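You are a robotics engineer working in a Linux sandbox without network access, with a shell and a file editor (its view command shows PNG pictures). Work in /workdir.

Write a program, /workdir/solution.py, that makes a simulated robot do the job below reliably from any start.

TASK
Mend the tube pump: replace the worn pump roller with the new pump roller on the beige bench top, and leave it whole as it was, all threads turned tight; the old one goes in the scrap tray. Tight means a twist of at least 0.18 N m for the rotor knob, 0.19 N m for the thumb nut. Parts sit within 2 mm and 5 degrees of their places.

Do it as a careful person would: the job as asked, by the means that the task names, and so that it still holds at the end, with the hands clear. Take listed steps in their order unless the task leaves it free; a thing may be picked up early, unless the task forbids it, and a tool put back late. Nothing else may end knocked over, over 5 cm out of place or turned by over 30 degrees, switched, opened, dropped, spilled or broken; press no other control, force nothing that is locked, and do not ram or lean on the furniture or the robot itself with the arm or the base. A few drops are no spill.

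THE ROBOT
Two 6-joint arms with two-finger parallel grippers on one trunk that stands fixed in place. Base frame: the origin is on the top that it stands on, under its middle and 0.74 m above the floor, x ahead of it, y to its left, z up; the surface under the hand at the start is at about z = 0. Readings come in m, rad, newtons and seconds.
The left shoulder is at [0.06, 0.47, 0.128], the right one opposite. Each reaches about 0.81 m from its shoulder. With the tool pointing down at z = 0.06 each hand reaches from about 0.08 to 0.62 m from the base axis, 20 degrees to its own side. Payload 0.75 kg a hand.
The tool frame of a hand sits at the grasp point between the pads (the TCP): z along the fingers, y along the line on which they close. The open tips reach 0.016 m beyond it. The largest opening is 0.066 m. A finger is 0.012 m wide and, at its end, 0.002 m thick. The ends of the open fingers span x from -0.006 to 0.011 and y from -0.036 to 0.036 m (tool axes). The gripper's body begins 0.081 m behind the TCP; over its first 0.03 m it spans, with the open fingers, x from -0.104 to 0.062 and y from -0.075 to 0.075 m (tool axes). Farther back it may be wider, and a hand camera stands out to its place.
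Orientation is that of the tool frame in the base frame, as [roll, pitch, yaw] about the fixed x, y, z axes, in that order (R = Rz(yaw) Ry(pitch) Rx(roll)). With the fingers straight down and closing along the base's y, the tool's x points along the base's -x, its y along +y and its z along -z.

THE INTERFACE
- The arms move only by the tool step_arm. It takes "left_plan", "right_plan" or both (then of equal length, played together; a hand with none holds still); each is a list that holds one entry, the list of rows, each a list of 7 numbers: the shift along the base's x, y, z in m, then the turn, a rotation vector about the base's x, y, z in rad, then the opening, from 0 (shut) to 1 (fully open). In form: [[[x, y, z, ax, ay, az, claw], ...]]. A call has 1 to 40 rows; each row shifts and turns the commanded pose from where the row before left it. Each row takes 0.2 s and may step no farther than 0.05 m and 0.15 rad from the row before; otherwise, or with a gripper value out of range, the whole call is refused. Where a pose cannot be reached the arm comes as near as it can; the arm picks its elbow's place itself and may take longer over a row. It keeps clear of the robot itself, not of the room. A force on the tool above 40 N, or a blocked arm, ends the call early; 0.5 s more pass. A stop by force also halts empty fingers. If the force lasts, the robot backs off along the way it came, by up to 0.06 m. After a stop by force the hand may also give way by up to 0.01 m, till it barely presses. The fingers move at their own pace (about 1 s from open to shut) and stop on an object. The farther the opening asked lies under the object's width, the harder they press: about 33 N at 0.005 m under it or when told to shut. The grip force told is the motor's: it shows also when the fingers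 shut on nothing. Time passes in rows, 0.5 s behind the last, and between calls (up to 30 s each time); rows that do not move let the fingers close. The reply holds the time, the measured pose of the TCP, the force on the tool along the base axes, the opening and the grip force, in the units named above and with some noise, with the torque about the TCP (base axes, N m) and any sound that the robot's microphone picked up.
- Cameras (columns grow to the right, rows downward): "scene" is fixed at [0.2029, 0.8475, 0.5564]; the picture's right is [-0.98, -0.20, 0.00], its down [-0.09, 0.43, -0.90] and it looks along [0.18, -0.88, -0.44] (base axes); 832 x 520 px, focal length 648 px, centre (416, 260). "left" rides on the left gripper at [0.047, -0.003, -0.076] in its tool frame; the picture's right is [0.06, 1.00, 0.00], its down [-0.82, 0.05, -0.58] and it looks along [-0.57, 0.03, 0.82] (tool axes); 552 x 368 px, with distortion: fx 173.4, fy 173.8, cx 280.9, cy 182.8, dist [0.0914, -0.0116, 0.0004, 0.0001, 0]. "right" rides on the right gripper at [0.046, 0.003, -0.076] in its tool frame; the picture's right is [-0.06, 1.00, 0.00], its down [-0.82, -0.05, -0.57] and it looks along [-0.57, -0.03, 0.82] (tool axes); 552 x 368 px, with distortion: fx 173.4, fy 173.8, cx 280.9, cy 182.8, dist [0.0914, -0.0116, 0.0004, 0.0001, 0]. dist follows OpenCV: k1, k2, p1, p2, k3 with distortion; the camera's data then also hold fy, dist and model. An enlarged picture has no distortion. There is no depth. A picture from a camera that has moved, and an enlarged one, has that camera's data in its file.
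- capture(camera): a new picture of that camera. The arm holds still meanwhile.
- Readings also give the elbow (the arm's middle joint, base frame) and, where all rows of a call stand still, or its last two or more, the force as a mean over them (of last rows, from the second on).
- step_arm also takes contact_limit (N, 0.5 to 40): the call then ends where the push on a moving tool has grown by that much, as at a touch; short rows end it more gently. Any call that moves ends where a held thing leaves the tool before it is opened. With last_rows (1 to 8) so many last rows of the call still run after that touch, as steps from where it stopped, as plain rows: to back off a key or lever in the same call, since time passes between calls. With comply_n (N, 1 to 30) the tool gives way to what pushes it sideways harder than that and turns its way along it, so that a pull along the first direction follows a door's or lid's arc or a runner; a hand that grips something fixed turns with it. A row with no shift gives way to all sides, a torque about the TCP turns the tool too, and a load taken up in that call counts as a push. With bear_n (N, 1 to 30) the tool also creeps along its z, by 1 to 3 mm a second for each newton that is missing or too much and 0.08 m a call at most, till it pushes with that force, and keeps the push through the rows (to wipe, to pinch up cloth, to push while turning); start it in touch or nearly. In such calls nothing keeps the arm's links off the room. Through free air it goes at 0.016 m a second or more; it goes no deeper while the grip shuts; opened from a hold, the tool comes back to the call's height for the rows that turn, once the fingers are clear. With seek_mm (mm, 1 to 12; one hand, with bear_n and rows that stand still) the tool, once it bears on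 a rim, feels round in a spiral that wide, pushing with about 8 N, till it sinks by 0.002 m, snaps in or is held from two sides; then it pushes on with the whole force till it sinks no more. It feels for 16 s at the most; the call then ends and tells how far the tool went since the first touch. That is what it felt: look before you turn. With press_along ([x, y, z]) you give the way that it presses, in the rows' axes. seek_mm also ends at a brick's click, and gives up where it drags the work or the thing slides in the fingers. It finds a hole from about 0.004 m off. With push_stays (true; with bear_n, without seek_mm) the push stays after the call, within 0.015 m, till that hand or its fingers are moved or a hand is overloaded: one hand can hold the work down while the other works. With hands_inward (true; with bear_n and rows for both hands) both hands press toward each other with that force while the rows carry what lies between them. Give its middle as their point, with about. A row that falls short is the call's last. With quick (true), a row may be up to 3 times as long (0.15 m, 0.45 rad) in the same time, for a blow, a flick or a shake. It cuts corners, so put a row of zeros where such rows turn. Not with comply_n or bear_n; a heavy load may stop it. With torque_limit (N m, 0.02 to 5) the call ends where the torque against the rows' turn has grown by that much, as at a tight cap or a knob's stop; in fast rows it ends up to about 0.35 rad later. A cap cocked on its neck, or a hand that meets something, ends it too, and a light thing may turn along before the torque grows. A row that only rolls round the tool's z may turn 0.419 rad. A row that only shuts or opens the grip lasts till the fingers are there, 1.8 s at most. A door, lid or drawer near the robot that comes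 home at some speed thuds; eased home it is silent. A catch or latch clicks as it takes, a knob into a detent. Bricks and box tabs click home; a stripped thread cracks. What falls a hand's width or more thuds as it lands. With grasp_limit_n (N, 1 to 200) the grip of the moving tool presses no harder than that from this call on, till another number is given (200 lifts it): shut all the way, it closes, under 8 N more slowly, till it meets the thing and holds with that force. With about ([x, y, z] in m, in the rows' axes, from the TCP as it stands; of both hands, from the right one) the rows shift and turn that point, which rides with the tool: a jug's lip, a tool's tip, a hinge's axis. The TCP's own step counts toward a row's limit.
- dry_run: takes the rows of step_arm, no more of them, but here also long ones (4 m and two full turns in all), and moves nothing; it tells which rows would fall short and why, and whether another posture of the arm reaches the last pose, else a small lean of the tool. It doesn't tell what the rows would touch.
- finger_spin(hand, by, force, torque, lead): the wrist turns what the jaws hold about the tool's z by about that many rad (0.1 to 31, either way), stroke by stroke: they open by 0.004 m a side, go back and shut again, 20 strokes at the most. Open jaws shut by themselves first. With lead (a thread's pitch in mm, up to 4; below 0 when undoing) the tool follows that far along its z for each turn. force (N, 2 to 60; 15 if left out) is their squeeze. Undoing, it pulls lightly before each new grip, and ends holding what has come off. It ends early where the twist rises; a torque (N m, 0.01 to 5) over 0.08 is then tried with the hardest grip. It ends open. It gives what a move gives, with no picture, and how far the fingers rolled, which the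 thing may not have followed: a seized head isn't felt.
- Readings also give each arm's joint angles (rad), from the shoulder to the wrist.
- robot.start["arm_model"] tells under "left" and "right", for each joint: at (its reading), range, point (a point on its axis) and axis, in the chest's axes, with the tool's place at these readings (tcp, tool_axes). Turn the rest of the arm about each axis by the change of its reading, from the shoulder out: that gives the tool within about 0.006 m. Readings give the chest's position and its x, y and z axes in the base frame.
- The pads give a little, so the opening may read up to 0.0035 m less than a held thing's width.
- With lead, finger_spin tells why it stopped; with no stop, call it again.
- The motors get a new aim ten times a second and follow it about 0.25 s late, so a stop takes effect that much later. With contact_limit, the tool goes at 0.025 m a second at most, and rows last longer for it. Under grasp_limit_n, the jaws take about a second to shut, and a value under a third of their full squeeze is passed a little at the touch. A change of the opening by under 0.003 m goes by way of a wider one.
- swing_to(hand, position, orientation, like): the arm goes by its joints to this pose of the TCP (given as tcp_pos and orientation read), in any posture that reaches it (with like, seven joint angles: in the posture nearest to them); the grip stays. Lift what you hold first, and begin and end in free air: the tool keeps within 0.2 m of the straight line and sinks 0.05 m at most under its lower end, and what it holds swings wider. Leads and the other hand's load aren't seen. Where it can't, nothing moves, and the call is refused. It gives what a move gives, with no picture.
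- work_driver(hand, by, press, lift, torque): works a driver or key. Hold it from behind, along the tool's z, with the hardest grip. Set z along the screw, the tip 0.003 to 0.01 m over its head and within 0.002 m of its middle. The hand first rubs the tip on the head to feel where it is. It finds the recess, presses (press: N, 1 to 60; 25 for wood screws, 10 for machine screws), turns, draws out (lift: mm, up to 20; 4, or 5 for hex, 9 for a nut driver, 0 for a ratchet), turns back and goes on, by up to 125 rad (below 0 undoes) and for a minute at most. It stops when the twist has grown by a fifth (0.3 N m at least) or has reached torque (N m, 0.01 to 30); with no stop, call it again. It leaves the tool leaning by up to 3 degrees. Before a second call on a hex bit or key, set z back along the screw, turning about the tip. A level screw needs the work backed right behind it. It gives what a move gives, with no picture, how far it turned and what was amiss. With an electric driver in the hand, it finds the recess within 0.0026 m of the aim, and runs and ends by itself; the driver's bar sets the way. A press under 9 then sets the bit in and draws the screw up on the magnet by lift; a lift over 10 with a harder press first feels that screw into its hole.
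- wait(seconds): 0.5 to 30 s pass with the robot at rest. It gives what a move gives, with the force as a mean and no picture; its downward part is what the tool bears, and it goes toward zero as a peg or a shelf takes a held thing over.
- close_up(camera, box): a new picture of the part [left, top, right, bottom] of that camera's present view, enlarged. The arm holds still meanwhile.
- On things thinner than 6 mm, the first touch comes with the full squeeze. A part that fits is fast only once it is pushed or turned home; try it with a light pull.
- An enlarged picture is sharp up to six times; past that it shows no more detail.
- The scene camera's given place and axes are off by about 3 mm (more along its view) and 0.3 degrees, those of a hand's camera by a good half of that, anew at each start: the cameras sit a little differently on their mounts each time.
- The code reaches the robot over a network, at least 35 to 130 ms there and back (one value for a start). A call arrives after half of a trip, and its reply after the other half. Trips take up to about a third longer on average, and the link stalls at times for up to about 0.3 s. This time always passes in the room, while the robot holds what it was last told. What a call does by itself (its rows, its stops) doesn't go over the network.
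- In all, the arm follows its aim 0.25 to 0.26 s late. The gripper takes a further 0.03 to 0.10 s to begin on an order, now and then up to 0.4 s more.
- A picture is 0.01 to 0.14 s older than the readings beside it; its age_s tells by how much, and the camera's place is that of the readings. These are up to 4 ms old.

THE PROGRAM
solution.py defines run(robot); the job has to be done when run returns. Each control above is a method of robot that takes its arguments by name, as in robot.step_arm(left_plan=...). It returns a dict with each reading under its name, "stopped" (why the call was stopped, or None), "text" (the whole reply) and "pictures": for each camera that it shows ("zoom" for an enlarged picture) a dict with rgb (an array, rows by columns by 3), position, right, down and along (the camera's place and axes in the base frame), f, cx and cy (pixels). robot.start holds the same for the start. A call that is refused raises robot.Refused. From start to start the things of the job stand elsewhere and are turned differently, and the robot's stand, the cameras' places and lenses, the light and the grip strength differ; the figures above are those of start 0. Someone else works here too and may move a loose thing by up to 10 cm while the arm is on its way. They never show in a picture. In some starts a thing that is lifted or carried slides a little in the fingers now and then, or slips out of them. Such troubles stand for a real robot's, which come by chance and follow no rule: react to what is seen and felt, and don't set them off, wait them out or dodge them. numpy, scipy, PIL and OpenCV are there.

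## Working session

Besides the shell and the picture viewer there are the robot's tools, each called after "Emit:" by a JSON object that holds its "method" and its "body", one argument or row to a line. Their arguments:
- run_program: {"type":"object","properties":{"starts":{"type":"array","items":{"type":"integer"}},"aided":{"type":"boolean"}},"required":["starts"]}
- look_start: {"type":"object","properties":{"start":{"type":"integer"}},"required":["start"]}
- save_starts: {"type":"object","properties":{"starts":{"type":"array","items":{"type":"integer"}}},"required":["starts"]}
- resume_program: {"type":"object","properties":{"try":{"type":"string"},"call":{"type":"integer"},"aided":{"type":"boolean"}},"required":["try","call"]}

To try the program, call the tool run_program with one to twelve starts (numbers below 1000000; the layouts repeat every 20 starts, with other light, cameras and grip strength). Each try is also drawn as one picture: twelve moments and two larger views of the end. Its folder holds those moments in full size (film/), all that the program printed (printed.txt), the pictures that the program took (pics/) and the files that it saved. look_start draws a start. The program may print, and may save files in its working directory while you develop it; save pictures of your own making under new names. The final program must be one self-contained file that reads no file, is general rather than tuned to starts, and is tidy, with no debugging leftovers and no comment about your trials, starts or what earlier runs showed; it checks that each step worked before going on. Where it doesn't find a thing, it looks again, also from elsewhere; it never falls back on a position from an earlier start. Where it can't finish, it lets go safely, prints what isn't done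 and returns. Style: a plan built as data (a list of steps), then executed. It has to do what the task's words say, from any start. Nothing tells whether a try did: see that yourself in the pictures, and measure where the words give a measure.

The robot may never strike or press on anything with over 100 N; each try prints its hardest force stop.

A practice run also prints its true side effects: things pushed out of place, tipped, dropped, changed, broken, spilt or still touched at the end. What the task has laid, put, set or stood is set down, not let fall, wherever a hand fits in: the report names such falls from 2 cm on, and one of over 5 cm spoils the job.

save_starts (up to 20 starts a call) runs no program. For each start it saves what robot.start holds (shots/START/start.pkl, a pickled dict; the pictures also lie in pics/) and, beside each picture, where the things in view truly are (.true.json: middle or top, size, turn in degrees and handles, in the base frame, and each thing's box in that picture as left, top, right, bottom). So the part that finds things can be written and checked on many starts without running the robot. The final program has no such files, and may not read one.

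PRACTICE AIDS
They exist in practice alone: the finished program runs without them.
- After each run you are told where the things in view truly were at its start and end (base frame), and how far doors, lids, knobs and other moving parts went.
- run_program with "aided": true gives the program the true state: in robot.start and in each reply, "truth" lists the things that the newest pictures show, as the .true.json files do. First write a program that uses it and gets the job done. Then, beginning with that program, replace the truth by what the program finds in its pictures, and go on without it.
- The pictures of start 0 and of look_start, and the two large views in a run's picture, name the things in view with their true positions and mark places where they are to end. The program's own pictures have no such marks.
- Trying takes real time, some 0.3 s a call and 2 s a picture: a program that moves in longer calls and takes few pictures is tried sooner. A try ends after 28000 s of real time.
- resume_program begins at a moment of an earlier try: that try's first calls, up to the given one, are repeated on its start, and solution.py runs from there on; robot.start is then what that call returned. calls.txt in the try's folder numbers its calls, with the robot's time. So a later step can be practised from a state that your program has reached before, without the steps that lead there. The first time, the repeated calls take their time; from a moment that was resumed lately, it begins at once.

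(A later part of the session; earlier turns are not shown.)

Emit:
{"method": "run_program", "body": {
  "starts": [0,2,5,6,11,18],
  "aided": true
}}

```text
start 0: the program ran to its end; ended at 43 s after 31 calls; force stops 0; side effects: none; picture: runs/022_start0/film.png
truly, at the start (base frame, m): pump roller middle [0.416, -0.091, 0.011], turned 25.0 degrees; pump roller middle [0.329, 0.034, 0.087], turned -90.0 degrees; pump roller middle [0.329, 0.066, 0.087], turned -90.0 degrees; rotor disc middle [0.32, 0.05, 0.105], turned -90.0 degrees; pump guard middle [0.32, 0.05, 0.124], turned -90.0 degrees; rotor knob middle [0.32, 0.05, 0.122], turned -90.0 degrees; thumb nut middle [0.32, 0.1, 0.134], turned -90.0 degrees; thumb nut middle [0.32, 0.0, 0.134], turned -90.0 degrees; worn pump roller middle [0.302, 0.05, 0.087], turned -90.0 degrees; pump scrap top [0.279, -0.145, 0.004], turned -84.0 degrees; pump drive middle [0.32, 0.05, 0.06], turned -90.0 degrees; scrap tray middle [0.279, -0.145, 0.014], turned -84.0 degrees; leaflet middle [0.529, 0.193, 0.133], turned -99.0 degrees; pinion middle [0.28, -0.41, 0.011], turned -88.0 degrees
truly, at the end (base frame, m): pump roller middle [0.416, -0.091, 0.011], turned 25.0 degrees; pump roller middle [0.329, 0.066, 0.087], turned -90.0 degrees; rotor disc middle [0.32, 0.05, 0.105], turned -90.0 degrees; pump guard middle [0.32, 0.05, 0.124], turned -90.0 degrees; rotor knob middle [0.32, 0.05, 0.122], turned -90.0 degrees; thumb nut middle [0.32, 0.1, 0.134], turned -90.0 degrees; thumb nut middle [0.32, 0.0, 0.134], turned -90.0 degrees; worn pump roller middle [0.302, 0.05, 0.087], turned -90.0 degrees; pump scrap top [0.279, -0.145, 0.004], turned -84.0 degrees; pump drive middle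 [0.32, 0.05, 0.06], turned -90.0 degrees; scrap tray middle [0.279, -0.145, 0.014], turned -84.0 degrees; leaflet middle [0.529, 0.193, 0.133], turned -99.0 degrees
)
    ~~~~~~~~~^^^^^^^^^^^^^
  File "solution.py", line 1547, in g
    out=f(self,*a,**k); return out
  File "solution.py", line 942, in find
    for place in self.candidates(part, views)[:3] + [last[:3, 3]] * (norm(last[:2, 3]) > 0.07):
                                                    ~~~~~~~~~~~~~~^~~~~~~~~~~~~~~~~~~~~~~~~~~~
TypeError: can't multiply sequence by non-int of type 'numpy.bool'

calls | 31 | t | 43

start 2: the program ran to its end; ended at 42 s after 31 calls; force stops 0; side effects: none; picture: runs/022_start2/film.png
truly, at the start (base frame, m): pump roller middle [0.235, 0.22, 0.011], turned 25.0 degrees; pump roller middle [0.279, -0.016, 0.087], turned -90.0 degrees; rotor disc middle [0.27, 0.0, 0.105], turned -90.0 degrees; pump guard middle [0.27, 0.0, 0.124], turned -90.0 degrees; rotor knob middle [0.27, 0.0, 0.122], turned -90.0 degrees; thumb nut middle [0.27, 0.05, 0.134], turned -90.0 degrees; thumb nut middle [0.27, -0.05, 0.134], turned -90.0 degrees; worn pump roller middle [0.251, 0.0, 0.087], turned -90.0 degrees; pump scrap top [0.383, -0.194, 0.004], turned -59.0 degrees; pump drive middle [0.27, 0.0, 0.06], turned -90.0 degrees; leaflet middle [0.492, 0.118, 0.133], turned -86.0 degrees; scrap tray middle [0.383, -0.194, 0.014], turned -59.0 degrees
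truly, at the end (base frame, m): pump roller middle [0.235, 0.22, 0.011], turned 25.0 degrees; pump roller middle [0.279, -0.016, 0.087], turned -90.0 degrees; rotor disc middle [0.27, 0.0, 0.105], turned -90.0 degrees; pump guard middle [0.27, 0.0, 0.124], turned -90.0 degrees; rotor knob middle [0.27, 0.0, 0.122], turned -90.0 degrees; thumb nut middle [0.27, 0.05, 0.134], turned -90.0 degrees; thumb nut middle [0.27, -0.05, 0.134], turned -90.0 degrees; worn pump roller middle [0.251, 0.0, 0.087], turned -90.0 degrees; pump scrap top [0.383, -0.194, 0.004], turned -59.0 degrees; pump drive middle [0.27, 0.0, 0.06], turned -90.0 degrees; scrap tray middle [0.383, -0.194, 0.014], turned -59.0 degrees; leaflet middle [0.492, 0.118, 0.133], turned -86.0 degrees
)
    ~~~~~~~~~^^^^^^^^^^^^^
  File "solution.py", line 1547, in g
    out=f(self,*a,**k); return out
  File "solution.py", line 942, in find
    for place in self.candidates(part, views)[:3] + [last[:3, 3]] * (norm(last[:2, 3]) > 0.07):
                                                    ~~~~~~~~~~~~~~^~~~~~~~~~~~~~~~~~~~~~~~~~~~
TypeError: can't multiply sequence by non-int of type 'numpy.bool'

calls | 31 | t | 42

start 5: the program ran to its end; ended at 44 s after 31 calls; force stops 0; side effects: none; picture: runs/022_start5/film.png
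truly, at the start (base frame, m): pump roller middle [0.285, 0.039, 0.011], turned 176.0 degrees; pump roller middle [0.209, 0.097, 0.087], turned -135.0 degrees; rotor disc middle [0.191, 0.092, 0.105], turned -135.0 degrees; pump guard middle [0.191, 0.092, 0.124], turned -135.0 degrees; rotor knob middle [0.191, 0.092, 0.122], turned -135.0 degrees; thumb nut middle [0.226, 0.127, 0.134], turned -135.0 degrees; thumb nut middle [0.156, 0.057, 0.134], turned -135.0 degrees; worn pump roller middle [0.178, 0.105, 0.087], turned -135.0 degrees; pump scrap top [0.026, -0.132, 0.004], turned -143.0 degrees; leaflet middle [0.43, -0.011, 0.133], turned -133.0 degrees; pump drive middle [0.191, 0.092, 0.06], turned -135.0 degrees; scrap tray middle [0.026, -0.132, 0.014], turned -143.0 degrees; leaflet middle [0.577, -0.294, 0.133], turned 45.0 degrees
truly, at the end (base frame, m): pump roller middle [0.285, 0.039, 0.011], turned 176.0 degrees; pump roller middle [0.209, 0.097, 0.087], turned -135.0 degrees; rotor disc middle [0.191, 0.092, 0.105], turned -135.0 degrees; pump guard middle [0.191, 0.092, 0.124], turned -135.0 degrees; rotor knob middle [0.191, 0.092, 0.122], turned -135.0 degrees; thumb nut middle [0.226, 0.127, 0.134], turned -135.0 degrees; thumb nut middle [0.156, 0.057, 0.134], turned -135.0 degrees; worn pump roller middle [0.178, 0.105, 0.087], turned -135.0 degrees; pump scrap top [0.026, -0.132, 0.004], turned -143.0 degrees; pump drive middle [0.191, 0.092, 0.06], turned -135.0 degrees; scrap tray middle [0.026, -0.132, 0.014], turned -143.0 degrees; leaflet middle [0.43, -0.011, 0.133], turned -133.0 degrees
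)
    ~~~~~~~~~^^^^^^^^^^^^^
  File "solution.py", line 1547, in g
    out=f(self,*a,**k); return out
  File "solution.py", line 942, in find
    for place in self.candidates(part, views)[:3] + [last[:3, 3]] * (norm(last[:2, 3]) > 0.07):
                                                    ~~~~~~~~~~~~~~^~~~~~~~~~~~~~~~~~~~~~~~~~~~
TypeError: can't multiply sequence by non-int of type 'numpy.bool'

calls | 31 | t | 44

start 6: the program ran to its end; ended at 43 s after 31 calls; force stops 0; side effects: none; picture: runs/022_start6/film.png
truly, at the start (base frame, m): pump roller middle [0.336, 0.129, 0.011], turned -48.0 degrees; pump roller middle [0.379, -0.016, 0.087], turned -90.0 degrees; pump roller middle [0.379, 0.016, 0.087], turned -90.0 degrees; rotor disc middle [0.37, 0.0, 0.105], turned -90.0 degrees; pump guard middle [0.37, 0.0, 0.124], turned -90.0 degrees; rotor knob middle [0.37, 0.0, 0.122], turned -90.0 degrees; thumb nut middle [0.37, 0.05, 0.134], turned -90.0 degrees; thumb nut middle [0.37, -0.05, 0.134], turned -90.0 degrees; worn pump roller middle [0.351, 0.0, 0.087], turned -90.0 degrees; pump scrap top [0.328, -0.194, 0.004], turned -95.0 degrees; pump drive middle [0.37, 0.0, 0.06], turned -90.0 degrees; scrap tray middle [0.328, -0.194, 0.014], turned -95.0 degrees; leaflet middle [0.6, 0.02, 0.133], turned -85.0 degrees
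truly, at the end (base frame, m): pump roller middle [0.336, 0.129, 0.011], turned -48.0 degrees; pump roller middle [0.379, -0.016, 0.087], turned -90.0 degrees; pump roller middle [0.379, 0.016, 0.087], turned -90.0 degrees; rotor disc middle [0.37, 0.0, 0.105], turned -90.0 degrees; pump guard middle [0.37, 0.0, 0.124], turned -90.0 degrees; rotor knob middle [0.37, 0.0, 0.122], turned -90.0 degrees; thumb nut middle [0.37, 0.05, 0.134], turned -90.0 degrees; thumb nut middle [0.37, -0.05, 0.134], turned -90.0 degrees; worn pump roller middle [0.351, 0.0, 0.087], turned -90.0 degrees; pump scrap top [0.328, -0.194, 0.004], turned -95.0 degrees; pump drive middle [0.37, 0.0, 0.06], turned -90.0 degrees; scrap tray middle [0.328, -0.194, 0.014], turned -95.0 degrees; leaflet middle [0.6, 0.02, 0.133], turned -85.0 degrees; pinion middle [0.33, -0.46, 0.011], turned -88.0 degrees
)
    ~~~~~~~~~^^^^^^^^^^^^^
  File "solution.py", line 1547, in g
    out=f(self,*a,**k); return out
  File "solution.py", line 942, in find
    for place in self.candidates(part, views)[:3] + [last[:3, 3]] * (norm(last[:2, 3]) > 0.07):
                                                    ~~~~~~~~~~~~~~^~~~~~~~~~~~~~~~~~~~~~~~~~~~
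TypeError: can't multiply sequence by non-int of type 'numpy.bool'

calls | 31 | t | 43

start 11: the program ran to its end; ended at 42 s after 31 calls; force stops 0; side effects: none; picture: runs/022_start11/film.png
truly, at the start (base frame, m): pump roller middle [0.286, 0.18, 0.011], turned -93.0 degrees; rotor disc middle [0.27, 0.05, 0.105], turned -90.0 degrees; pump guard middle [0.27, 0.05, 0.124], turned -90.0 degrees; rotor knob middle [0.27, 0.05, 0.122], turned -90.0 degrees; thumb nut middle [0.27, 0.1, 0.134], turned -90.0 degrees; thumb nut middle [0.27, 0.0, 0.134], turned -90.0 degrees; worn pump roller middle [0.252, 0.05, 0.087], turned -90.0 degrees; pump scrap top [0.251, -0.214, 0.004], turned -117.0 degrees; leaflet middle [0.49, 0.164, 0.133], turned -90.0 degrees; pump drive middle [0.27, 0.05, 0.06], turned -90.0 degrees; scrap tray middle [0.251, -0.214, 0.014], turned -117.0 degrees; pinion middle [0.23, -0.41, 0.011], turned -88.0 degrees
truly, at the end (base frame, m): pump roller middle [0.286, 0.18, 0.011], turned -93.0 degrees; rotor disc middle [0.27, 0.05, 0.105], turned -90.0 degrees; pump guard middle [0.27, 0.05, 0.124], turned -90.0 degrees; rotor knob middle [0.27, 0.05, 0.122], turned -90.0 degrees; thumb nut middle [0.27, 0.1, 0.134], turned -90.0 degrees; thumb nut middle [0.27, 0.0, 0.134], turned -90.0 degrees; worn pump roller middle [0.252, 0.05, 0.087], turned -90.0 degrees; pump scrap top [0.251, -0.214, 0.004], turned -117.0 degrees; pump drive middle [0.27, 0.05, 0.06], turned -90.0 degrees; scrap tray middle [0.251, -0.214, 0.014], turned -117.0 degrees; leaflet middle [0.49, 0.164, 0.133], turned -90.0 degrees
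)
    ~~~~~~~~~^^^^^^^^^^^^^
  File "solution.py", line 1547, in g
    out=f(self,*a,**k); return out
  File "solution.py", line 942, in find
    for place in self.candidates(part, views)[:3] + [last[:3, 3]] * (norm(last[:2, 3]) > 0.07):
                                                    ~~~~~~~~~~~~~~^~~~~~~~~~~~~~~~~~~~~~~~~~~~
TypeError: can't multiply sequence by non-int of type 'numpy.bool'

calls | 31 | t | 42

start 18: the program ran to its end; ended at 44 s after 31 calls; force stops 0; side effects: none; picture: runs/022_start18/film.png
truly, at the start (base frame, m): pump roller middle [0.272, 0.177, 0.011], turned 57.0 degrees; pump roller middle [0.379, 0.034, 0.087], turned -90.0 degrees; rotor disc middle [0.37, 0.05, 0.105], turned -90.0 degrees; pump guard middle [0.37, 0.05, 0.124], turned -90.0 degrees; rotor knob middle [0.37, 0.05, 0.122], turned -90.0 degrees; thumb nut middle [0.37, 0.1, 0.134], turned -90.0 degrees; thumb nut middle [0.37, 0.0, 0.134], turned -90.0 degrees; worn pump roller middle [0.352, 0.05, 0.087], turned -90.0 degrees; pump scrap top [0.404, -0.157, 0.004], turned -109.0 degrees; pump drive middle [0.37, 0.05, 0.06], turned -90.0 degrees; scrap tray middle [0.404, -0.157, 0.014], turned -109.0 degrees; leaflet middle [0.586, 0.063, 0.133], turned -93.0 degrees
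truly, at the end (base frame, m): pump roller middle [0.272, 0.177, 0.011], turned 57.0 degrees; pump roller middle [0.379, 0.034, 0.087], turned -90.0 degrees; rotor disc middle [0.37, 0.05, 0.105], turned -90.0 degrees; pump guard middle [0.37, 0.05, 0.124], turned -90.0 degrees; rotor knob middle [0.37, 0.05, 0.122], turned -90.0 degrees; thumb nut middle [0.37, 0.1, 0.134], turned -90.0 degrees; thumb nut middle [0.37, 0.0, 0.134], turned -90.0 degrees; worn pump roller middle [0.352, 0.05, 0.087], turned -90.0 degrees; pump scrap top [0.404, -0.157, 0.004], turned -109.0 degrees; pump drive middle [0.37, 0.05, 0.06], turned -90.0 degrees; scrap tray middle [0.404, -0.157, 0.014], turned -109.0 degrees; leaflet middle [0.586, 0.063, 0.133], turned -93.0 degrees
)
    ~~~~~~~~~^^^^^^^^^^^^^
  File "solution.py", line 1547, in g
    out=f(self,*a,**k); return out
  File "solution.py", line 942, in find
    for place in self.candidates(part, views)[:3] + [last[:3, 3]] * (norm(last[:2, 3]) > 0.07):
                                                    ~~~~~~~~~~~~~~^~~~~~~~~~~~~~~~~~~~~~~~~~~~
TypeError: can't multiply sequence by non-int of type 'numpy.bool'

calls | 31 | t | 43
```

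```bash
cd /workdir; wc -l dev/p*.py; grep -n "last\[:3, 3\]" dev/p6_job.py
```

```text
   90 dev/p1_geom.py
  236 dev/p2_vision.py
  308 dev/p3_arm.py
   73 dev/p4_bench.py
  142 dev/p5_parts.py
  623 dev/p6_job.py
 1472 total
93:        for place in self.candidates(part, views)[:3] + [last[:3, 3]] * (norm(last[:2, 3]) > 0.07):
```

```bash
cd /workdir; cat dev/p6_job.py
```

```text
# ---------------------------------------------------------------- the job

LOOKOUT = 0.32        # a height above all that stands on the bench
HOME = 0.0028         # a part that rests lower than this above its seat is taken to be on it
TIGHT = 0.33          # the twist to be read, of which the joint's friction takes up to 0.1 N m
AIMS = [(0, 0), (0, 0), (0.001, 0), (-0.001, 0), (0, 0.001), (0, -0.001)]


class Job:
    """What is known of the bench and the parts, and the steps that change it."""

    def __init__(self, robot):
        readings = dict(robot.start)
        self.arms = [Arm(robot, readings, side) for side in ("right", "left")]
        self.pump = self.tray = self.room = self.holder = None
        self.rounds = 0
        front = upright(0, -0.0185, 0.076)
        self.parts = {part.name: part for part in (
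            Part("left nut", NUT, upright(-0.05, 0, 0.112)), Part("right nut", NUT, upright(0.05, 0, 0.112)),
            Part("guard", GUARD, upright(0, 0, 0.107)), Part("knob", KNOB, upright(0, 0, 0.112)),
            Part("disc", DISC, upright(0, 0, 0.099)), Part("worn roller", WORN_ROLLER, front),
            Part("new roller", ROLLER, front, "lost", np.eye(4)))}

    # -- looking round

    def look_round(self):
        """Calibrate both arms, find the pump, the tray and the loose parts, and map the bench."""
        self.rounds += 1
        shots = [(arm, shot) for arm in self.arms for shot in self.survey(arm)]
        found = [(match, fit) for match, fits in (find_pump(arm.develop(shot)) for arm, shot in shots) for fit in fits]
        self.calibrate_at(max(found, key=lambda option: option[0] * option[1].count)[1].pose)
        views = [arm.develop(shot) for arm, shot in shots]
        match, self.tray = max(map(find_tray, views), key=lambda option: option[0])
        if match < 0.5:
            raise Trouble("the scrap tray was not found")
        bare = np.any([bare_bench(view) for view in views], axis=0)
        for part in self.parts.values():
            if part.place in ("bench", "lost"):
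                self.find(part, views)
        self.map_bench(bare)

    def survey(self, arm):
        """Shots of the bench from above; each round takes them from other places."""
        self.make_way_for(arm)
        arm.claw = 1.0
        arm.travel(at_height(arm.pose, LOOKOUT), arm.home)
        arm.calibrate_mount()
        shots, side = [], (0.24, 0.18, 0.13)[self.rounds % 3]
        for x in (0.38, 0.28, 0.18, 0.08):
            arm.travel(pointing_down((x, arm.sign * side, LOOKOUT)))
            shots.append(arm.shoot())
        arm.calibrate_colours(shots)
        return shots

    def calibrate_at(self, pump):
        """Look at the pump from close by with both arms, for its place and their joint offsets."""
        looks, pump = [], upright(*pump[:2, 3], 0, heading(pump))
        for arm in self.arms[::-1]:
            self.make_way_for(arm)
            for x, y, z, yaw in ((0.07, -0.04, 0.22, 0), (0.06, -0.03, 0.2, 0.4)):
                tool = pointing_down(apply(pump, (-arm.sign * x, y, z)), heading(pump) + np.pi / 2 + arm.sign * yaw)
                arm.travel(at_height(tool, arm.pose[2, 3]), tool)
                view = arm.look(apply(pump, PLATE), 25)
                looks.append((arm, view, sorted(find_pump(view)[1], key=lambda fit: -fit.pose[:, 0] @ pump[:, 0])))
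        way_round = np.argmax(np.sum([[fit.count for fit in fits] for *_, fits in looks], axis=0))
        looks = [(arm, view, fits[way_round]) for arm, view, fits in looks]
        if min(fit.count for *_, fit in looks) < 100:
            raise Trouble("the pump was not found")
        self.pump = calibrate_joints(looks)

    def candidates(self, part, views):
        """Points at which the views show something like the part, those with most sightings first."""
        places = []
        for view in views:
            view.hide(apply(self.pump, PUMP_HULL), 3)
            places += blobs(view, part.kind)
        taken = [(np.zeros(3), 0.07)] + [(arm.shoulder, 0.12) for arm in self.arms]
        taken += [(other.kind.middle(other.pose), 0.02) for other in self.parts.values() if other.place == "bench" and other is not part]
        places = np.reshape([place for place in places if abs(place[1]) < 0.56
                             and all(norm((place - middle)[:2]) > radius for middle, radius in taken)], (-1, 3))
        found = []
        while len(places):
            near = norm(places[:, None] - places, axis=-1) < 0.025
            group = near[np.argmax(near.sum(1) - 10 * norm(places[:, :2] - part.pose[:2, 3], axis=1))]
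            found.append(np.median(places[group], axis=0))
            places = places[~group]
        return found

    def find(self, part, views):
        """Look closely, from above, at each place where the part may be; last of all, at its seat."""
        last = part.pose
        for place in self.candidates(part, views)[:3] + [last[:3, 3]] * (norm(last[:2, 3]) > 0.07):
            arm = min(self.arms, key=lambda arm: norm((place - arm.shoulder)[:2]))
            way = (place - arm.shoulder)[:2]
            self.make_way_for(arm)
            arm.travel(at_height(arm.pose, LOOKOUT), pointing_down((*place[:2] - way / 4, LOOKOUT), np.arctan2(way[1], way[0])))
            if self.sight(arm, part, upright(*place[:2], self.ground(place), heading(last)), 0.03):
                return
        part.place = "lost"
        if norm(between(last, self.pump @ part.seat)[0][:2]) < 0.06:
            part.place, part.proud = "seat", part.kind.stroke * part.kind.threaded
            _, arm, grip = self.best_grip(part)
            self.hover(arm, self.pose_of(part) @ grip)
            self.is_home(arm, part)

    def sight(self, arm, part, guess, margin):
        """Whether the part stands or lies about where it is guessed; if so, its pose is noted."""
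        kind, view = part.kind, arm.look(part.kind.bounds(guess, margin))
        fits = [kind.fit_resting(view, guess)]
        if fits[0].share < 0.85:
            fits += [kind.fit_resting(view, pose) for place in self.candidates(part, [copy.deepcopy(view)])[:2]
                     for pose in kind.guesses(view, place, self.ground(place), heading(guess))]
        fit = max(fits, key=lambda fit: fit.share + 0.05 * (fit is fits[0]) + 0.05 * (tilt(fit.pose) < FALLEN))
        if fit.share > 0.55:
            part.place, part.pose = "bench", fit.pose
        return fit.share > 0.55

    def in_tray(self, point):
        return outside(point, self.tray, TRAY_HALF) < 0

    def ground(self, point):
        return TRAY_FLOOR * self.in_tray(point)

    def map_bench(self, bare):
        """For each cell of the bench, the distance to the nearest thing that is not part of the job."""
        free = cv2.morphologyEx(bare.astype(np.uint8), cv2.MORPH_OPEN, np.ones((3, 3)))
        for pose, half, radius, _ in self.obstacles():
            free |= outside(CELLS, pose, half) < radius + 0.016
        free |= self.in_tray(CELLS)
        self.room = CELL * (cv2.distanceTransform(free, cv2.DIST_L2, 5) - cv2.distanceTransform(1 - free, cv2.DIST_L2, 5))

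    def room_at(self, points):
        return sample(self.room, (points[:, 1::-1] - CELLS[0, 0, ::-1]) / CELL)

    def pose_of(self, part):
        if part.place == "seat":
            return shifted(self.pump @ part.seat, UP * np.clip(part.proud, 0, part.kind.stroke))
        return part.pose

    def obstacles(self, ignore=None):
        """The things of the job as upright prisms: pose, half sides, radius of the corners, top."""
        prisms = [(self.pump @ frame((x, y, 0)), half, radius, top) for x, y, half, radius, top in PUMP_PRISMS]
        for axis, side in ((0, -1), (0, 1), (1, -1), (1, 1)):
            wall = np.eye(2)[axis] * TRAY_HALF
            prisms.append((self.tray @ upright(*side * wall), TRAY_HALF - wall, 0.002, TRAY_RIM))
        for part in self.parts.values():
            if part is not ignore and part.fallen:
                prisms.append((frame(part.kind.middle(part.pose)), (0, 0), part.kind.height / 2, 2 * part.kind.radius))
            elif part is not ignore and part.place in ("seat", "bench"):
                pose = self.pose_of(part)
                prisms += [(pose, (x, y), radius, pose[2, 3] + top) for x, y, radius, top in part.kind.prisms]
        return prisms

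    def refit_pump(self, arm):
        view = arm.look(apply(self.pump, PLATE))
        if self.holder and self.holder[1].kind is not GUARD:
            view.hide(self.holder[1].kind.bounds(view.tool @ self.holder[1].pose))
        fit = fit_pump(view, self.pump)
        if fit.count < 70:
            raise Trouble("the pump is not where it was")
        self.pump = fit.pose
        return view

    def refit_held(self, arm, part):
        """See whether the part has slid or swung in the fingers; over the pump, the pins would mislead the fit of its turn."""
        self.check_grip(arm, part)
        kind, view = part.kind, arm.look(part.kind.bounds(arm.pose @ part.pose, 0.006))
        turning = bool(kind.period) and norm(view.tool[:2, 3] - self.pump[:2, 3]) > 0.05
        freedom = [0.003, 0.003, 0.002, 0.03, 0.03, 0.03 * turning]
        fits = [Fit([view], kind.edges, view.tool @ part.pose, freedom, (5, 3, 2))]
        if fits[0].share < 0.8:
            swings = [frame(kind.pad, (0, angle, 0)) @ frame(-np.array(kind.pad)) for angle in (0, -0.1, 0.1, -0.2, 0.2)]
            fits += [Fit([view], kind.edges, view.tool @ swing @ part.pose, freedom, (25, 12, 6, 3, 2)) for swing in swings]
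        fit = max(fits, key=lambda fit: fit.share + 0.1 * (fit is fits[0]) + 0.05 * (fit in fits[:2]))
        if turning and kind.holes:
            fit = Fit([view], kind.edges, kind.turned_to_holes(view, fit.pose), freedom, (5, 3, 2))
        if fit.share > 0.45:
            part.pose = inv(view.tool) @ fit.pose

    def check_grip(self, arm, part):
        if not -0.006 < arm.gap - part.kind.width < 0.002:
            raise Trouble(f"the {part.name} is not between the fingers")

    def clutter_at(self, arm, part, spot, is_ground):
        """The cells round a spot that don't look like its ground, as seen past the held part."""
        view = arm.look(part.kind.bounds(spot, 0.03))
        view.hide(part.kind.bounds(view.tool @ part.pose, 0.003))
        colours, seen = from_above(view, spot[2, 3])
        return CELLS[seen & ~is_ground(colours) & (norm(CELLS - spot[:2, 3], axis=-1) < part.kind.radius + 0.016)]

    def is_home(self, arm, part):
        """Whether the part is seen where it is thought to be on the pump; if it is not seen at all, it counts as lost."""
        view, kind = self.refit_pump(arm), part.kind
        fit = Fit([view], kind.edges, self.pose_of(part), [0.002, 0.002, 0.004, 0.01, 0.01, 0], (8, 5, 3, 2))
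        shift = between(self.pose_of(part), fit.pose)[0]
        if fit.share < 0.25:
            part.place, part.pose = "lost", self.pump @ part.seat
        elif norm(shift) > 0.004:
            part.proud += shift[2]
        return fit.share >= 0.25 and norm(shift) <= 0.004

    # -- choosing and going

    def strain(self, arm, tool, part, lift, margin):
        """How awkward a pose of the hand is: near things, leant, or at the end of the arm's reach."""
        stretch = arm.stretch(shifted(tool, UP * lift))
        if stretch > REACH + (0.02 if part.kind.threaded and tool[2, 3] > 0.1 else 0.002) or tool[2, 2] > -0.35:
            return np.inf
        joints = arm.solve(arm.within_reach(tool) if stretch > REACH else tool)
        if joints is None or abs(joints[5]) > FULL_STROKE:
            return np.inf
        hand = hand_points(part.kind.width + part.kind.play)
        points = apply(tool, hand)
        gaps = [np.min(np.maximum(outside(points, pose, half) - radius, points[:, 2] - top))
                for pose, half, radius, top in self.obstacles(part)]
        gaps.append(np.min(self.room_at(points) + np.maximum(points[:, 2] - 0.03, 0) / 3))
        gaps.append(np.min(np.where(hand[:, 2] > -0.03, 0.01 + 5 * points[:, 2], 2 * points[:, 2] - 0.015)))
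        gaps.append(norm(np.linspace(arm.shoulder[:2], tool[:2, 3], 30), axis=1).min() - 0.08)
        crowding = np.sum(np.maximum(1 - np.array(gaps) / margin, 0) ** 2)
        leaning = 1 + tool[2, 2]
        return crowding + 6 * leaning + 0.6 * (max(stretch - 0.55, 0) / 0.05) ** 2 + 0.2 * stretch + 0.01 * joints[5] ** 2

    def strains(self, arm, part, pose, grips):
        """The strain of each grip on the part at this pose. On the pump, the camera is best at the front."""
        tools = [pose @ grip for grip in grips]
        if pose[2, 3] < 0.05:
            return np.array([self.strain(arm, tool, part, 0.01, 0.02) for tool in tools])
        lift = part.kind.stroke + 0.005 - (pose[2, 3] - part.seat[2, 3])
        return np.array([self.strain(arm, tool, part, lift, 0.005)
                         + 0.15 * (1 - np.sin(facing(tool) - heading(self.pump))) for tool in tools])

    def best_grip(self, part, goal=None):
        """The strain, the arm and the grip that suit the part where it is and where it is to go."""
        leans = (0,) if part.kind.threaded else (0, 0.25, -0.25)
        if part.fallen:
            leans, goal = tilt(part.pose) - np.array([0.3, 0.45, 0.6, 0.75]), upright(*part.pose[:2, 3])
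        options = []
        for arm in self.arms:
            for lean in leans:
                grips = [part.kind.grip(yaw, lean) for yaw in YAWS]
                strains = self.strains(arm, part, self.pose_of(part), grips)
                if goal is not None:
                    there = self.strains(arm, part, goal, grips)
                    strains += there if part.kind.period else there.min()
                options.append((strains.min(), arm, grips[strains.argmin()]))
        return min(options, key=lambda option: option[0])

    def easiest_turn(self, arm, part, goal):
        """The goal of a held part, turned about its axis as suits the hand best, and the strain of that."""
        strains = self.strains(arm, part, goal, [upright(0, 0, 0, yaw) @ inv(part.pose) for yaw in YAWS])
        return goal @ upright(0, 0, 0, YAWS[strains.argmin()]), strains.min()

    def parking_spot(self, arm, part, shared):
        """A pose on free bench near the pump that the arm can bring the held part to; if shared, both arms can."""
        cells = CELLS[::2, ::2].reshape(-1, 2)
        room = np.min([self.room_at(cells)] + [outside(cells, pose, half) - radius for pose, half, radius, _ in self.obstacles()], axis=0)
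        room = np.min([room, norm(cells, axis=1) - 0.1, outside(cells, self.tray, TRAY_HALF), 0.48 - abs(cells[:, 1])], axis=0)
        out = np.max([norm(cells - one.shoulder[:2], axis=1) for one in (self.arms if shared else [arm])], axis=0)
        merit = np.minimum(room - part.kind.radius, 0.06) - 0.15 * norm(cells - self.pump[:2, 3], axis=1)
        merit -= np.maximum(out - 0.53, 0) * 5 if shared else 0.3 * np.maximum(abs(out - 0.34) - 0.08, 0)
        options = []
< truncated lines 263-284 >
...ight(here, max(crossing, here[2, 3])), at_height(tool, crossing), at_height(tool, level))
        arm.anchor()

    # -- handling

    def home_in(self, arm, part, grip):
        """Sight a loose part, then again from just above it, until it is seen to stay where it is."""
        for attempt in range(4):
            before = part.pose
            seen = self.sight(arm, part, before, 0.012)
            shift, turn = between(before, part.pose)
            if not seen or norm(shift) > 0.02 or norm(turn) > FALLEN:
                break
            if attempt and norm(shift) < 0.003:
                return
            arm.travel(shifted(part.pose @ grip, UP * (part.kind.height - part.kind.hold + 0.03)))
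        raise Trouble(f"the {part.name} is not where it was")

    def approach(self, part, goal=None):
        """Bring the open fingers round the part. Returns the arm and the pose at which it grips."""
        kind, on_pump = part.kind, part.place == "seat"
        strain, arm, grip = self.best_grip(part, goal) if part.place != "lost" else (np.inf, None, None)
        if strain > 12:
            raise Trouble(f"the {part.name} was not found within reach")
        self.make_way_for(arm)
        arm.claw = min(1.0, (kind.width + (kind.play if on_pump else 0.02)) / WIDEST)
        self.hover(arm, self.pose_of(part) @ grip)
        if on_pump:
            self.refit_pump(arm)
        else:
            self.home_in(arm, part, grip)
        tool = self.pose_of(part) @ grip
        above = shifted(tool, UP * (kind.height - kind.hold + 0.02 - kind.pad[2]))
        arm.travel(above)
        arm.settle(above, kind.pad, 0.002, 0.005)
        arm.travel(shifted(tool, UP * 0.003), pace=0.01)
        return arm, tool

    def close_on(self, arm, part, force):
        arm.set_gap(0, grasp_limit_n=force)
        self.check_grip(arm, part)

    def centre(self, arm, part, slack, slack_z):
        """Bring the open fingers back to the middle of a threaded part."""
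        pose = self.pose_of(part)
        tool = pose @ part.kind.grip(facing(inv(pose) @ arm.pose))
        if norm(between(arm.pose, tool)[0][:2]) > 0.012 or not arm.settle(tool, part.kind.pad, slack, slack_z, tries=9):
            raise Trouble(f"the hand has strayed from the {part.name}")

    def regrip(self, arm, part, wound, force):
        """Let go of a threaded part, see whether the pump has moved, wind the wrist and take hold again."""
        if arm.gap < part.kind.width + part.kind.play / 2:
            arm.set_gap(part.kind.width + part.kind.play)
            self.refit_pump(arm)
        self.centre(arm, part, 0.002, 0.006)
        arm.roll_to(wound)
        self.centre(arm, part, 0.0009, 0.004)
        self.close_on(arm, part, force)

    def turn(self, arm, part, angle, **options):
        """Turn the gripped part on its thread. False if that was cut short."""
        start = arm.wound
        through = arm.roll(angle, rise=-angle * PITCH / (2 * np.pi), **options)
        part.proud -= (arm.wound - start) * PITCH / (2 * np.pi)
        return through

    def comes_up(self, arm):
        """Whether a light pull lifts what the hand holds; if not, the pull is taken back."""
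        start, pulled = arm.pose[2, 3], 0.0
        while pulled < 0.024 and arm.force[2] > -6:
            arm.nudge(UP * 0.002)
            pulled += 0.002
            if arm.pose[2, 3] > start + 0.003:
                return True
        arm.nudge(-UP * min(pulled, 0.006))
        return False

    def unscrew(self, arm, part):
        """Turn the part off its thread stroke by stroke; a light pull tells when it is free."""
        for _ in range(12):
            self.regrip(arm, part, FULL_STROKE, 11 if part.proud > PITCH / 2 else 25)
            self.turn(arm, part, -FULL_STROKE - arm.wound)
            held = inv(arm.pose) @ self.pose_of(part)
            if part.proud > part.kind.stroke - 2 * PITCH and self.comes_up(arm):
                return held
        raise Trouble(f"the {part.name} does not come off")

    def pick(self, part, goal=None):
        """Take the part from its seat or from the bench. Returns the arm that holds it."""
        arm, tool = self.approach(part, goal)
        if part.place == "seat" and part.kind.threaded:
            held = self.unscrew(arm, part)
            self.close_on(arm, part, 25)
        else:
            arm.settle(tool, part.kind.pad, slack_z=0.0022, slack_yaw=0.02)
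            self.close_on(arm, part, 25)
            held = inv(arm.pose) @ self.pose_of(part)
        part.place, part.pose = "hand", shifted(held, (0, -apply(held, (0, 0, part.kind.hold))[1], 0))
        self.holder = (arm, part)
        arm.travel(shifted(arm.pose, UP * (part.kind.stroke + 0.014)), pace=0.006)
        self.refit_held(arm, part)
        return arm

    def stand_up(self, part):
        """Take a part that has fallen over with a leaning hand, and set it on its foot."""
        if part.kind.two_ended:
            lying, strain = part.pose, self.best_grip(part)[0]
            part.pose = lying @ frame(UP * part.kind.height, (np.pi, 0, 0))
            if self.best_grip(part)[0] > strain:
                part.pose = lying
        self.park(self.pick(part), part)

    def fetch(self, part, goal):
        """Pick the part for a goal; where one arm can't do both, by way of a spot that both arms reach."""
        if part.fallen:
            self.stand_up(part)
        if part.fallen:
            raise Trouble(f"the {part.name} has fallen over")
        if part.place != "lost" and self.best_grip(part, goal)[0] > 12:
            self.park(self.pick(part), part, shared=True)
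        return self.pick(part, goal)

    def lower(self, arm, part, goal, entry=np.inf):
        """Step down until the held part rests on something, steering it above `entry`. Returns its height above the goal."""
        foot, owed, free = part.pose[:3, 3], 0.0, 1.0
        for _ in range(40):
            self.check_grip(arm, part)
            now = arm.pose @ part.pose
            height = now[2, 3] - goal[2, 3]
            if arm.force[2] > free + 4.5 and owed > 0.001 or owed > 0.018 or height < -0.008:
                break
            if owed < 0.001:
                free = np.clip(arm.force[2], 1.0, free + 1)
            step = 0.004 if 0.008 < height < entry - 0.003 else 0.002
            if height < entry:
                arm.nudge(-UP * step)
            else:
                arm.nudge(*arm.correction_step(shifted(goal, UP * (height - step)) @ inv(part.pose), foot))
            owed = max(0.0, owed + step + (arm.pose @ part.pose)[2, 3] - now[2, 3])
        return height

    def let_go(self, arm, part, place):
        self.holder = None
        part.place, part.pose = place, arm.pose @ part.pose
        part.proud *= part.kind.threaded
        if arm.force[2] > 4:
            arm.nudge(UP * 0.004)
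        arm.set_gap(part.kind.width + (part.kind.play if place == "seat" else 0.02))
        self.withdraw(arm, part)

    def withdraw(self, arm, part):
        arm.travel(shifted(arm.pose, UP * (part.kind.height - part.kind.hold + 0.04)), pace=0.01)

    def set_down(self, arm, part, spot):
        arm.travel(shifted(spot, UP * 0.04) @ inv(part.pose))
        self.refit_held(arm, part)
        above = shifted(spot, UP * 0.01) @ inv(part.pose)
        arm.travel(above, pace=0.012)
        arm.settle(above, part.pose[:3, 3], 0.002, 0.005)
        self.lower(arm, part, spot)
        self.let_go(arm, part, "bench")
        if not self.sight(arm, part, upright(*part.pose[:2, 3], spot[2, 3], heading(part.pose)), 0.012):
            part.place = "lost"
            raise Trouble(f"the {part.name} does not stand where it was set down")

    def park(self, arm, part, shared=False):
        """Set the held part down on the bench, at a spot that is seen to be free."""
        for _ in range(4):
            spot = self.parking_spot(arm, part, shared)
            self.hover(arm, spot @ inv(part.pose))
            clutter = self.clutter_at(arm, part, spot, is_beige)
            if len(clutter) < 8:
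                return self.set_down(arm, part, spot)
            self.room = np.minimum(self.room, norm(CELLS - clutter.mean(0), axis=-1) - 0.02).astype(np.float32)
        raise Trouble(f"there is no free spot for the {part.name}")

    def touch_down(self, arm, part, goal):
        """Lower the held part on to its pins, anew if it lands off its mark. Returns its height above the goal."""
        stroke = part.kind.stroke
        for attempt in range(3):
            arm.settle(shifted(goal, UP * (stroke + 0.005)) @ inv(part.pose), part.pose[:3, 3], 0.0004, 0.003, 0.015)
            height = self.lower(arm, part, goal, stroke)
            if attempt == 2 or height < stroke - 0.003 or norm(between(arm.pose @ part.pose, goal)[0][:2]) < 0.0013:
                break
            arm.rise(0.007)
        if not part.kind.threaded and HOME < height < stroke - 0.003:
            arm.rock()
            height = self.lower(arm, part, goal)
        return height

    def insert(self, arm, part):
        """Put the held part on its pins, or turn it on to its thread; after a miss, aim a little aside."""
        kind = part.kind
        seat = part.seat if kind.period else inv(self.pump) @ self.easiest_turn(arm, part, self.pump @ part.seat)[0]
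        self.hover(arm, self.pump @ seat @ inv(part.pose))
        for aim in AIMS:
            if kind.threaded:
                arm.roll_to(-FULL_STROKE)
                seat = part.seat @ upright(0, 0, 0, heading(inv(self.pump) @ arm.pose @ part.pose))
            self.refit_pump(arm)
            self.refit_held(arm, part)
            arm.settle(shifted(self.pump @ seat, UP * (kind.stroke + 0.012)) @ inv(part.pose), part.pose[:3, 3], 0.002, 0.005)
            self.refit_pump(arm)
            self.refit_held(arm, part)
            if kind.threaded and np.pi - tilt(part.pose) > 0.12:
                raise Trouble(f"the {part.name} sits askew in the fingers")
            height = self.touch_down(arm, part, self.pump @ upright(*aim) @ seat)
            if kind.threaded:
                part.proud = kind.stroke
                self.close_on(arm, part, 11)
                self.turn(arm, part, FULL_STROKE - arm.wound)
            if not self.comes_up(arm) if kind.threaded else height < HOME:
                return
            arm.rise(kind.stroke + 0.018 - height)
        raise Trouble(f"the {part.name} does not go on")

    def nip_up(self, arm, part):
        """Turn a part that has met its seat on in small steps. False if the twist does not come."""
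        self.regrip(arm, part, 0.0, 33)
        twists = [0.0, 0.0]
        for _ in range(24):
            self.turn(arm, part, 0.05)
            twists.append(arm.twist)
            if np.mean(twists[-3:]) > TIGHT:
                return True
        return False

    def free_hands(self):
        """After a trouble: let go of what is fast, and set down what is still held."""
        held, self.holder = self.holder, None
        if held:
            arm, part = held
            if arm.gap < part.kind.width - 0.006:
                part.place, part.pose = "lost", upright(*arm.pose[:2, 3], 0, heading(arm.pose @ part.pose))
            elif self.comes_up(arm):
                self.holder = held
                self.park(arm, part)
            else:
                self.let_go(arm, part, "seat")
        for arm in self.arms:
            if arm.claw == 0:
                arm.set_gap(max(arm.gap + 0.013, 0.029))
            arm.travel(at_height(arm.pose, LOOKOUT), pace=0.015)

    # -- the steps of the plan

    def take_off(self, name):
        part = self.parts[name]
        if part.place != "bench":
            self.park(self.pick(part), part)

    def scrap(self, name):
        part, floor = self.parts[name], shifted(self.tray, UP * TRAY_FLOOR)
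        if part.place != "bench" or not self.in_tray(part.pose[:2, 3]):
            arm = self.fetch(part, floor)
            spot = self.easiest_turn(arm, part, floor)[0]
            self.hover(arm, spot @ inv(part.pose))
            if len(self.clutter_at(arm, part, spot, is_red)) > 12:
                raise Trouble("the scrap tray is not where it was")
            self.set_down(arm, part, spot)

    def put_on(self, name):
        part = self.parts[name]
        arm = self.fetch(part, self.pump @ part.seat)
        self.insert(arm, part)
        self.let_go(arm, part, "seat")
        if not self.is_home(arm, part):
            raise Trouble(f"the {part.name} is not in its place")

    def tighten(self, name):
        part = self.parts[name]
        if part.place != "seat":
            self.put_on(name)
        arm, _ = self.approach(part)
        for _ in range(12):
            self.regrip(arm, part, -FULL_STROKE, 11)
            pace = 0.41 if part.proud > 2.2 * PITCH else 0.2
            if not self.turn(arm, part, FULL_STROKE - arm.wound, pace=pace, torque_limit=0.09) and self.nip_up(arm, part):
                arm.set_gap(part.kind.width + part.kind.play)
                self.withdraw(arm, part)
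                part.proud = 0.0
                if self.is_home(arm, part):
                    return
                break
        raise Trouble(f"the {part.name} does not get tight on its seat")

    def stand_clear(self):
        for arm in self.arms:
            arm.travel(at_height(arm.pose, LOOKOUT), arm.home)


# ---------------------------------------------------------------- the plan

PLAN = [
    ("look_round",),
    ("take_off", "left nut"),
    ("take_off", "right nut"),
    ("take_off", "guard"),
    ("take_off", "knob"),
    ("take_off", "disc"),
    ("scrap", "worn roller"),
    ("put_on", "new roller"),
    ("put_on", "disc"),
    ("put_on", "knob"),
    ("tighten", "knob"),
    ("put_on", "guard"),
    ("put_on", "left nut"),
    ("tighten", "left nut"),
    ("put_on", "right nut"),
    ("tighten", "right nut"),
    ("stand_clear",),
]
TRIES = 6


def succeeds(robot, *actions):
    """Carry out these actions; False, with a word on why, at the first that does not work."""
    try:
        for action, *arguments in actions:
            action(*arguments)
    except (Trouble, robot.Refused) as trouble:
        print(f"Trouble: {trouble}")
        return False
    return True


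def execute(robot, job, plan):
    """Carry out each step; after a trouble, free the hands, look round anew and try the step again."""
    for index, (verb, *names) in enumerate(plan):
        step = (getattr(job, verb), *names)
        again = [(job.free_hands,), step] if verb == "look_round" else [(job.free_hands,), (job.look_round,), step]
        if not (succeeds(robot, step) or any(succeeds(robot, *again) for _ in range(TRIES - 1))):
            succeeds(robot, (job.free_hands,), (job.stand_clear,))
            print("Not done:", "; ".join(" ".join(left).replace("_", " ") for left in plan[index:]))
            return
    print("The pump is mended.")


def run(robot):
    execute(robot, Job(robot), PLAN)
```

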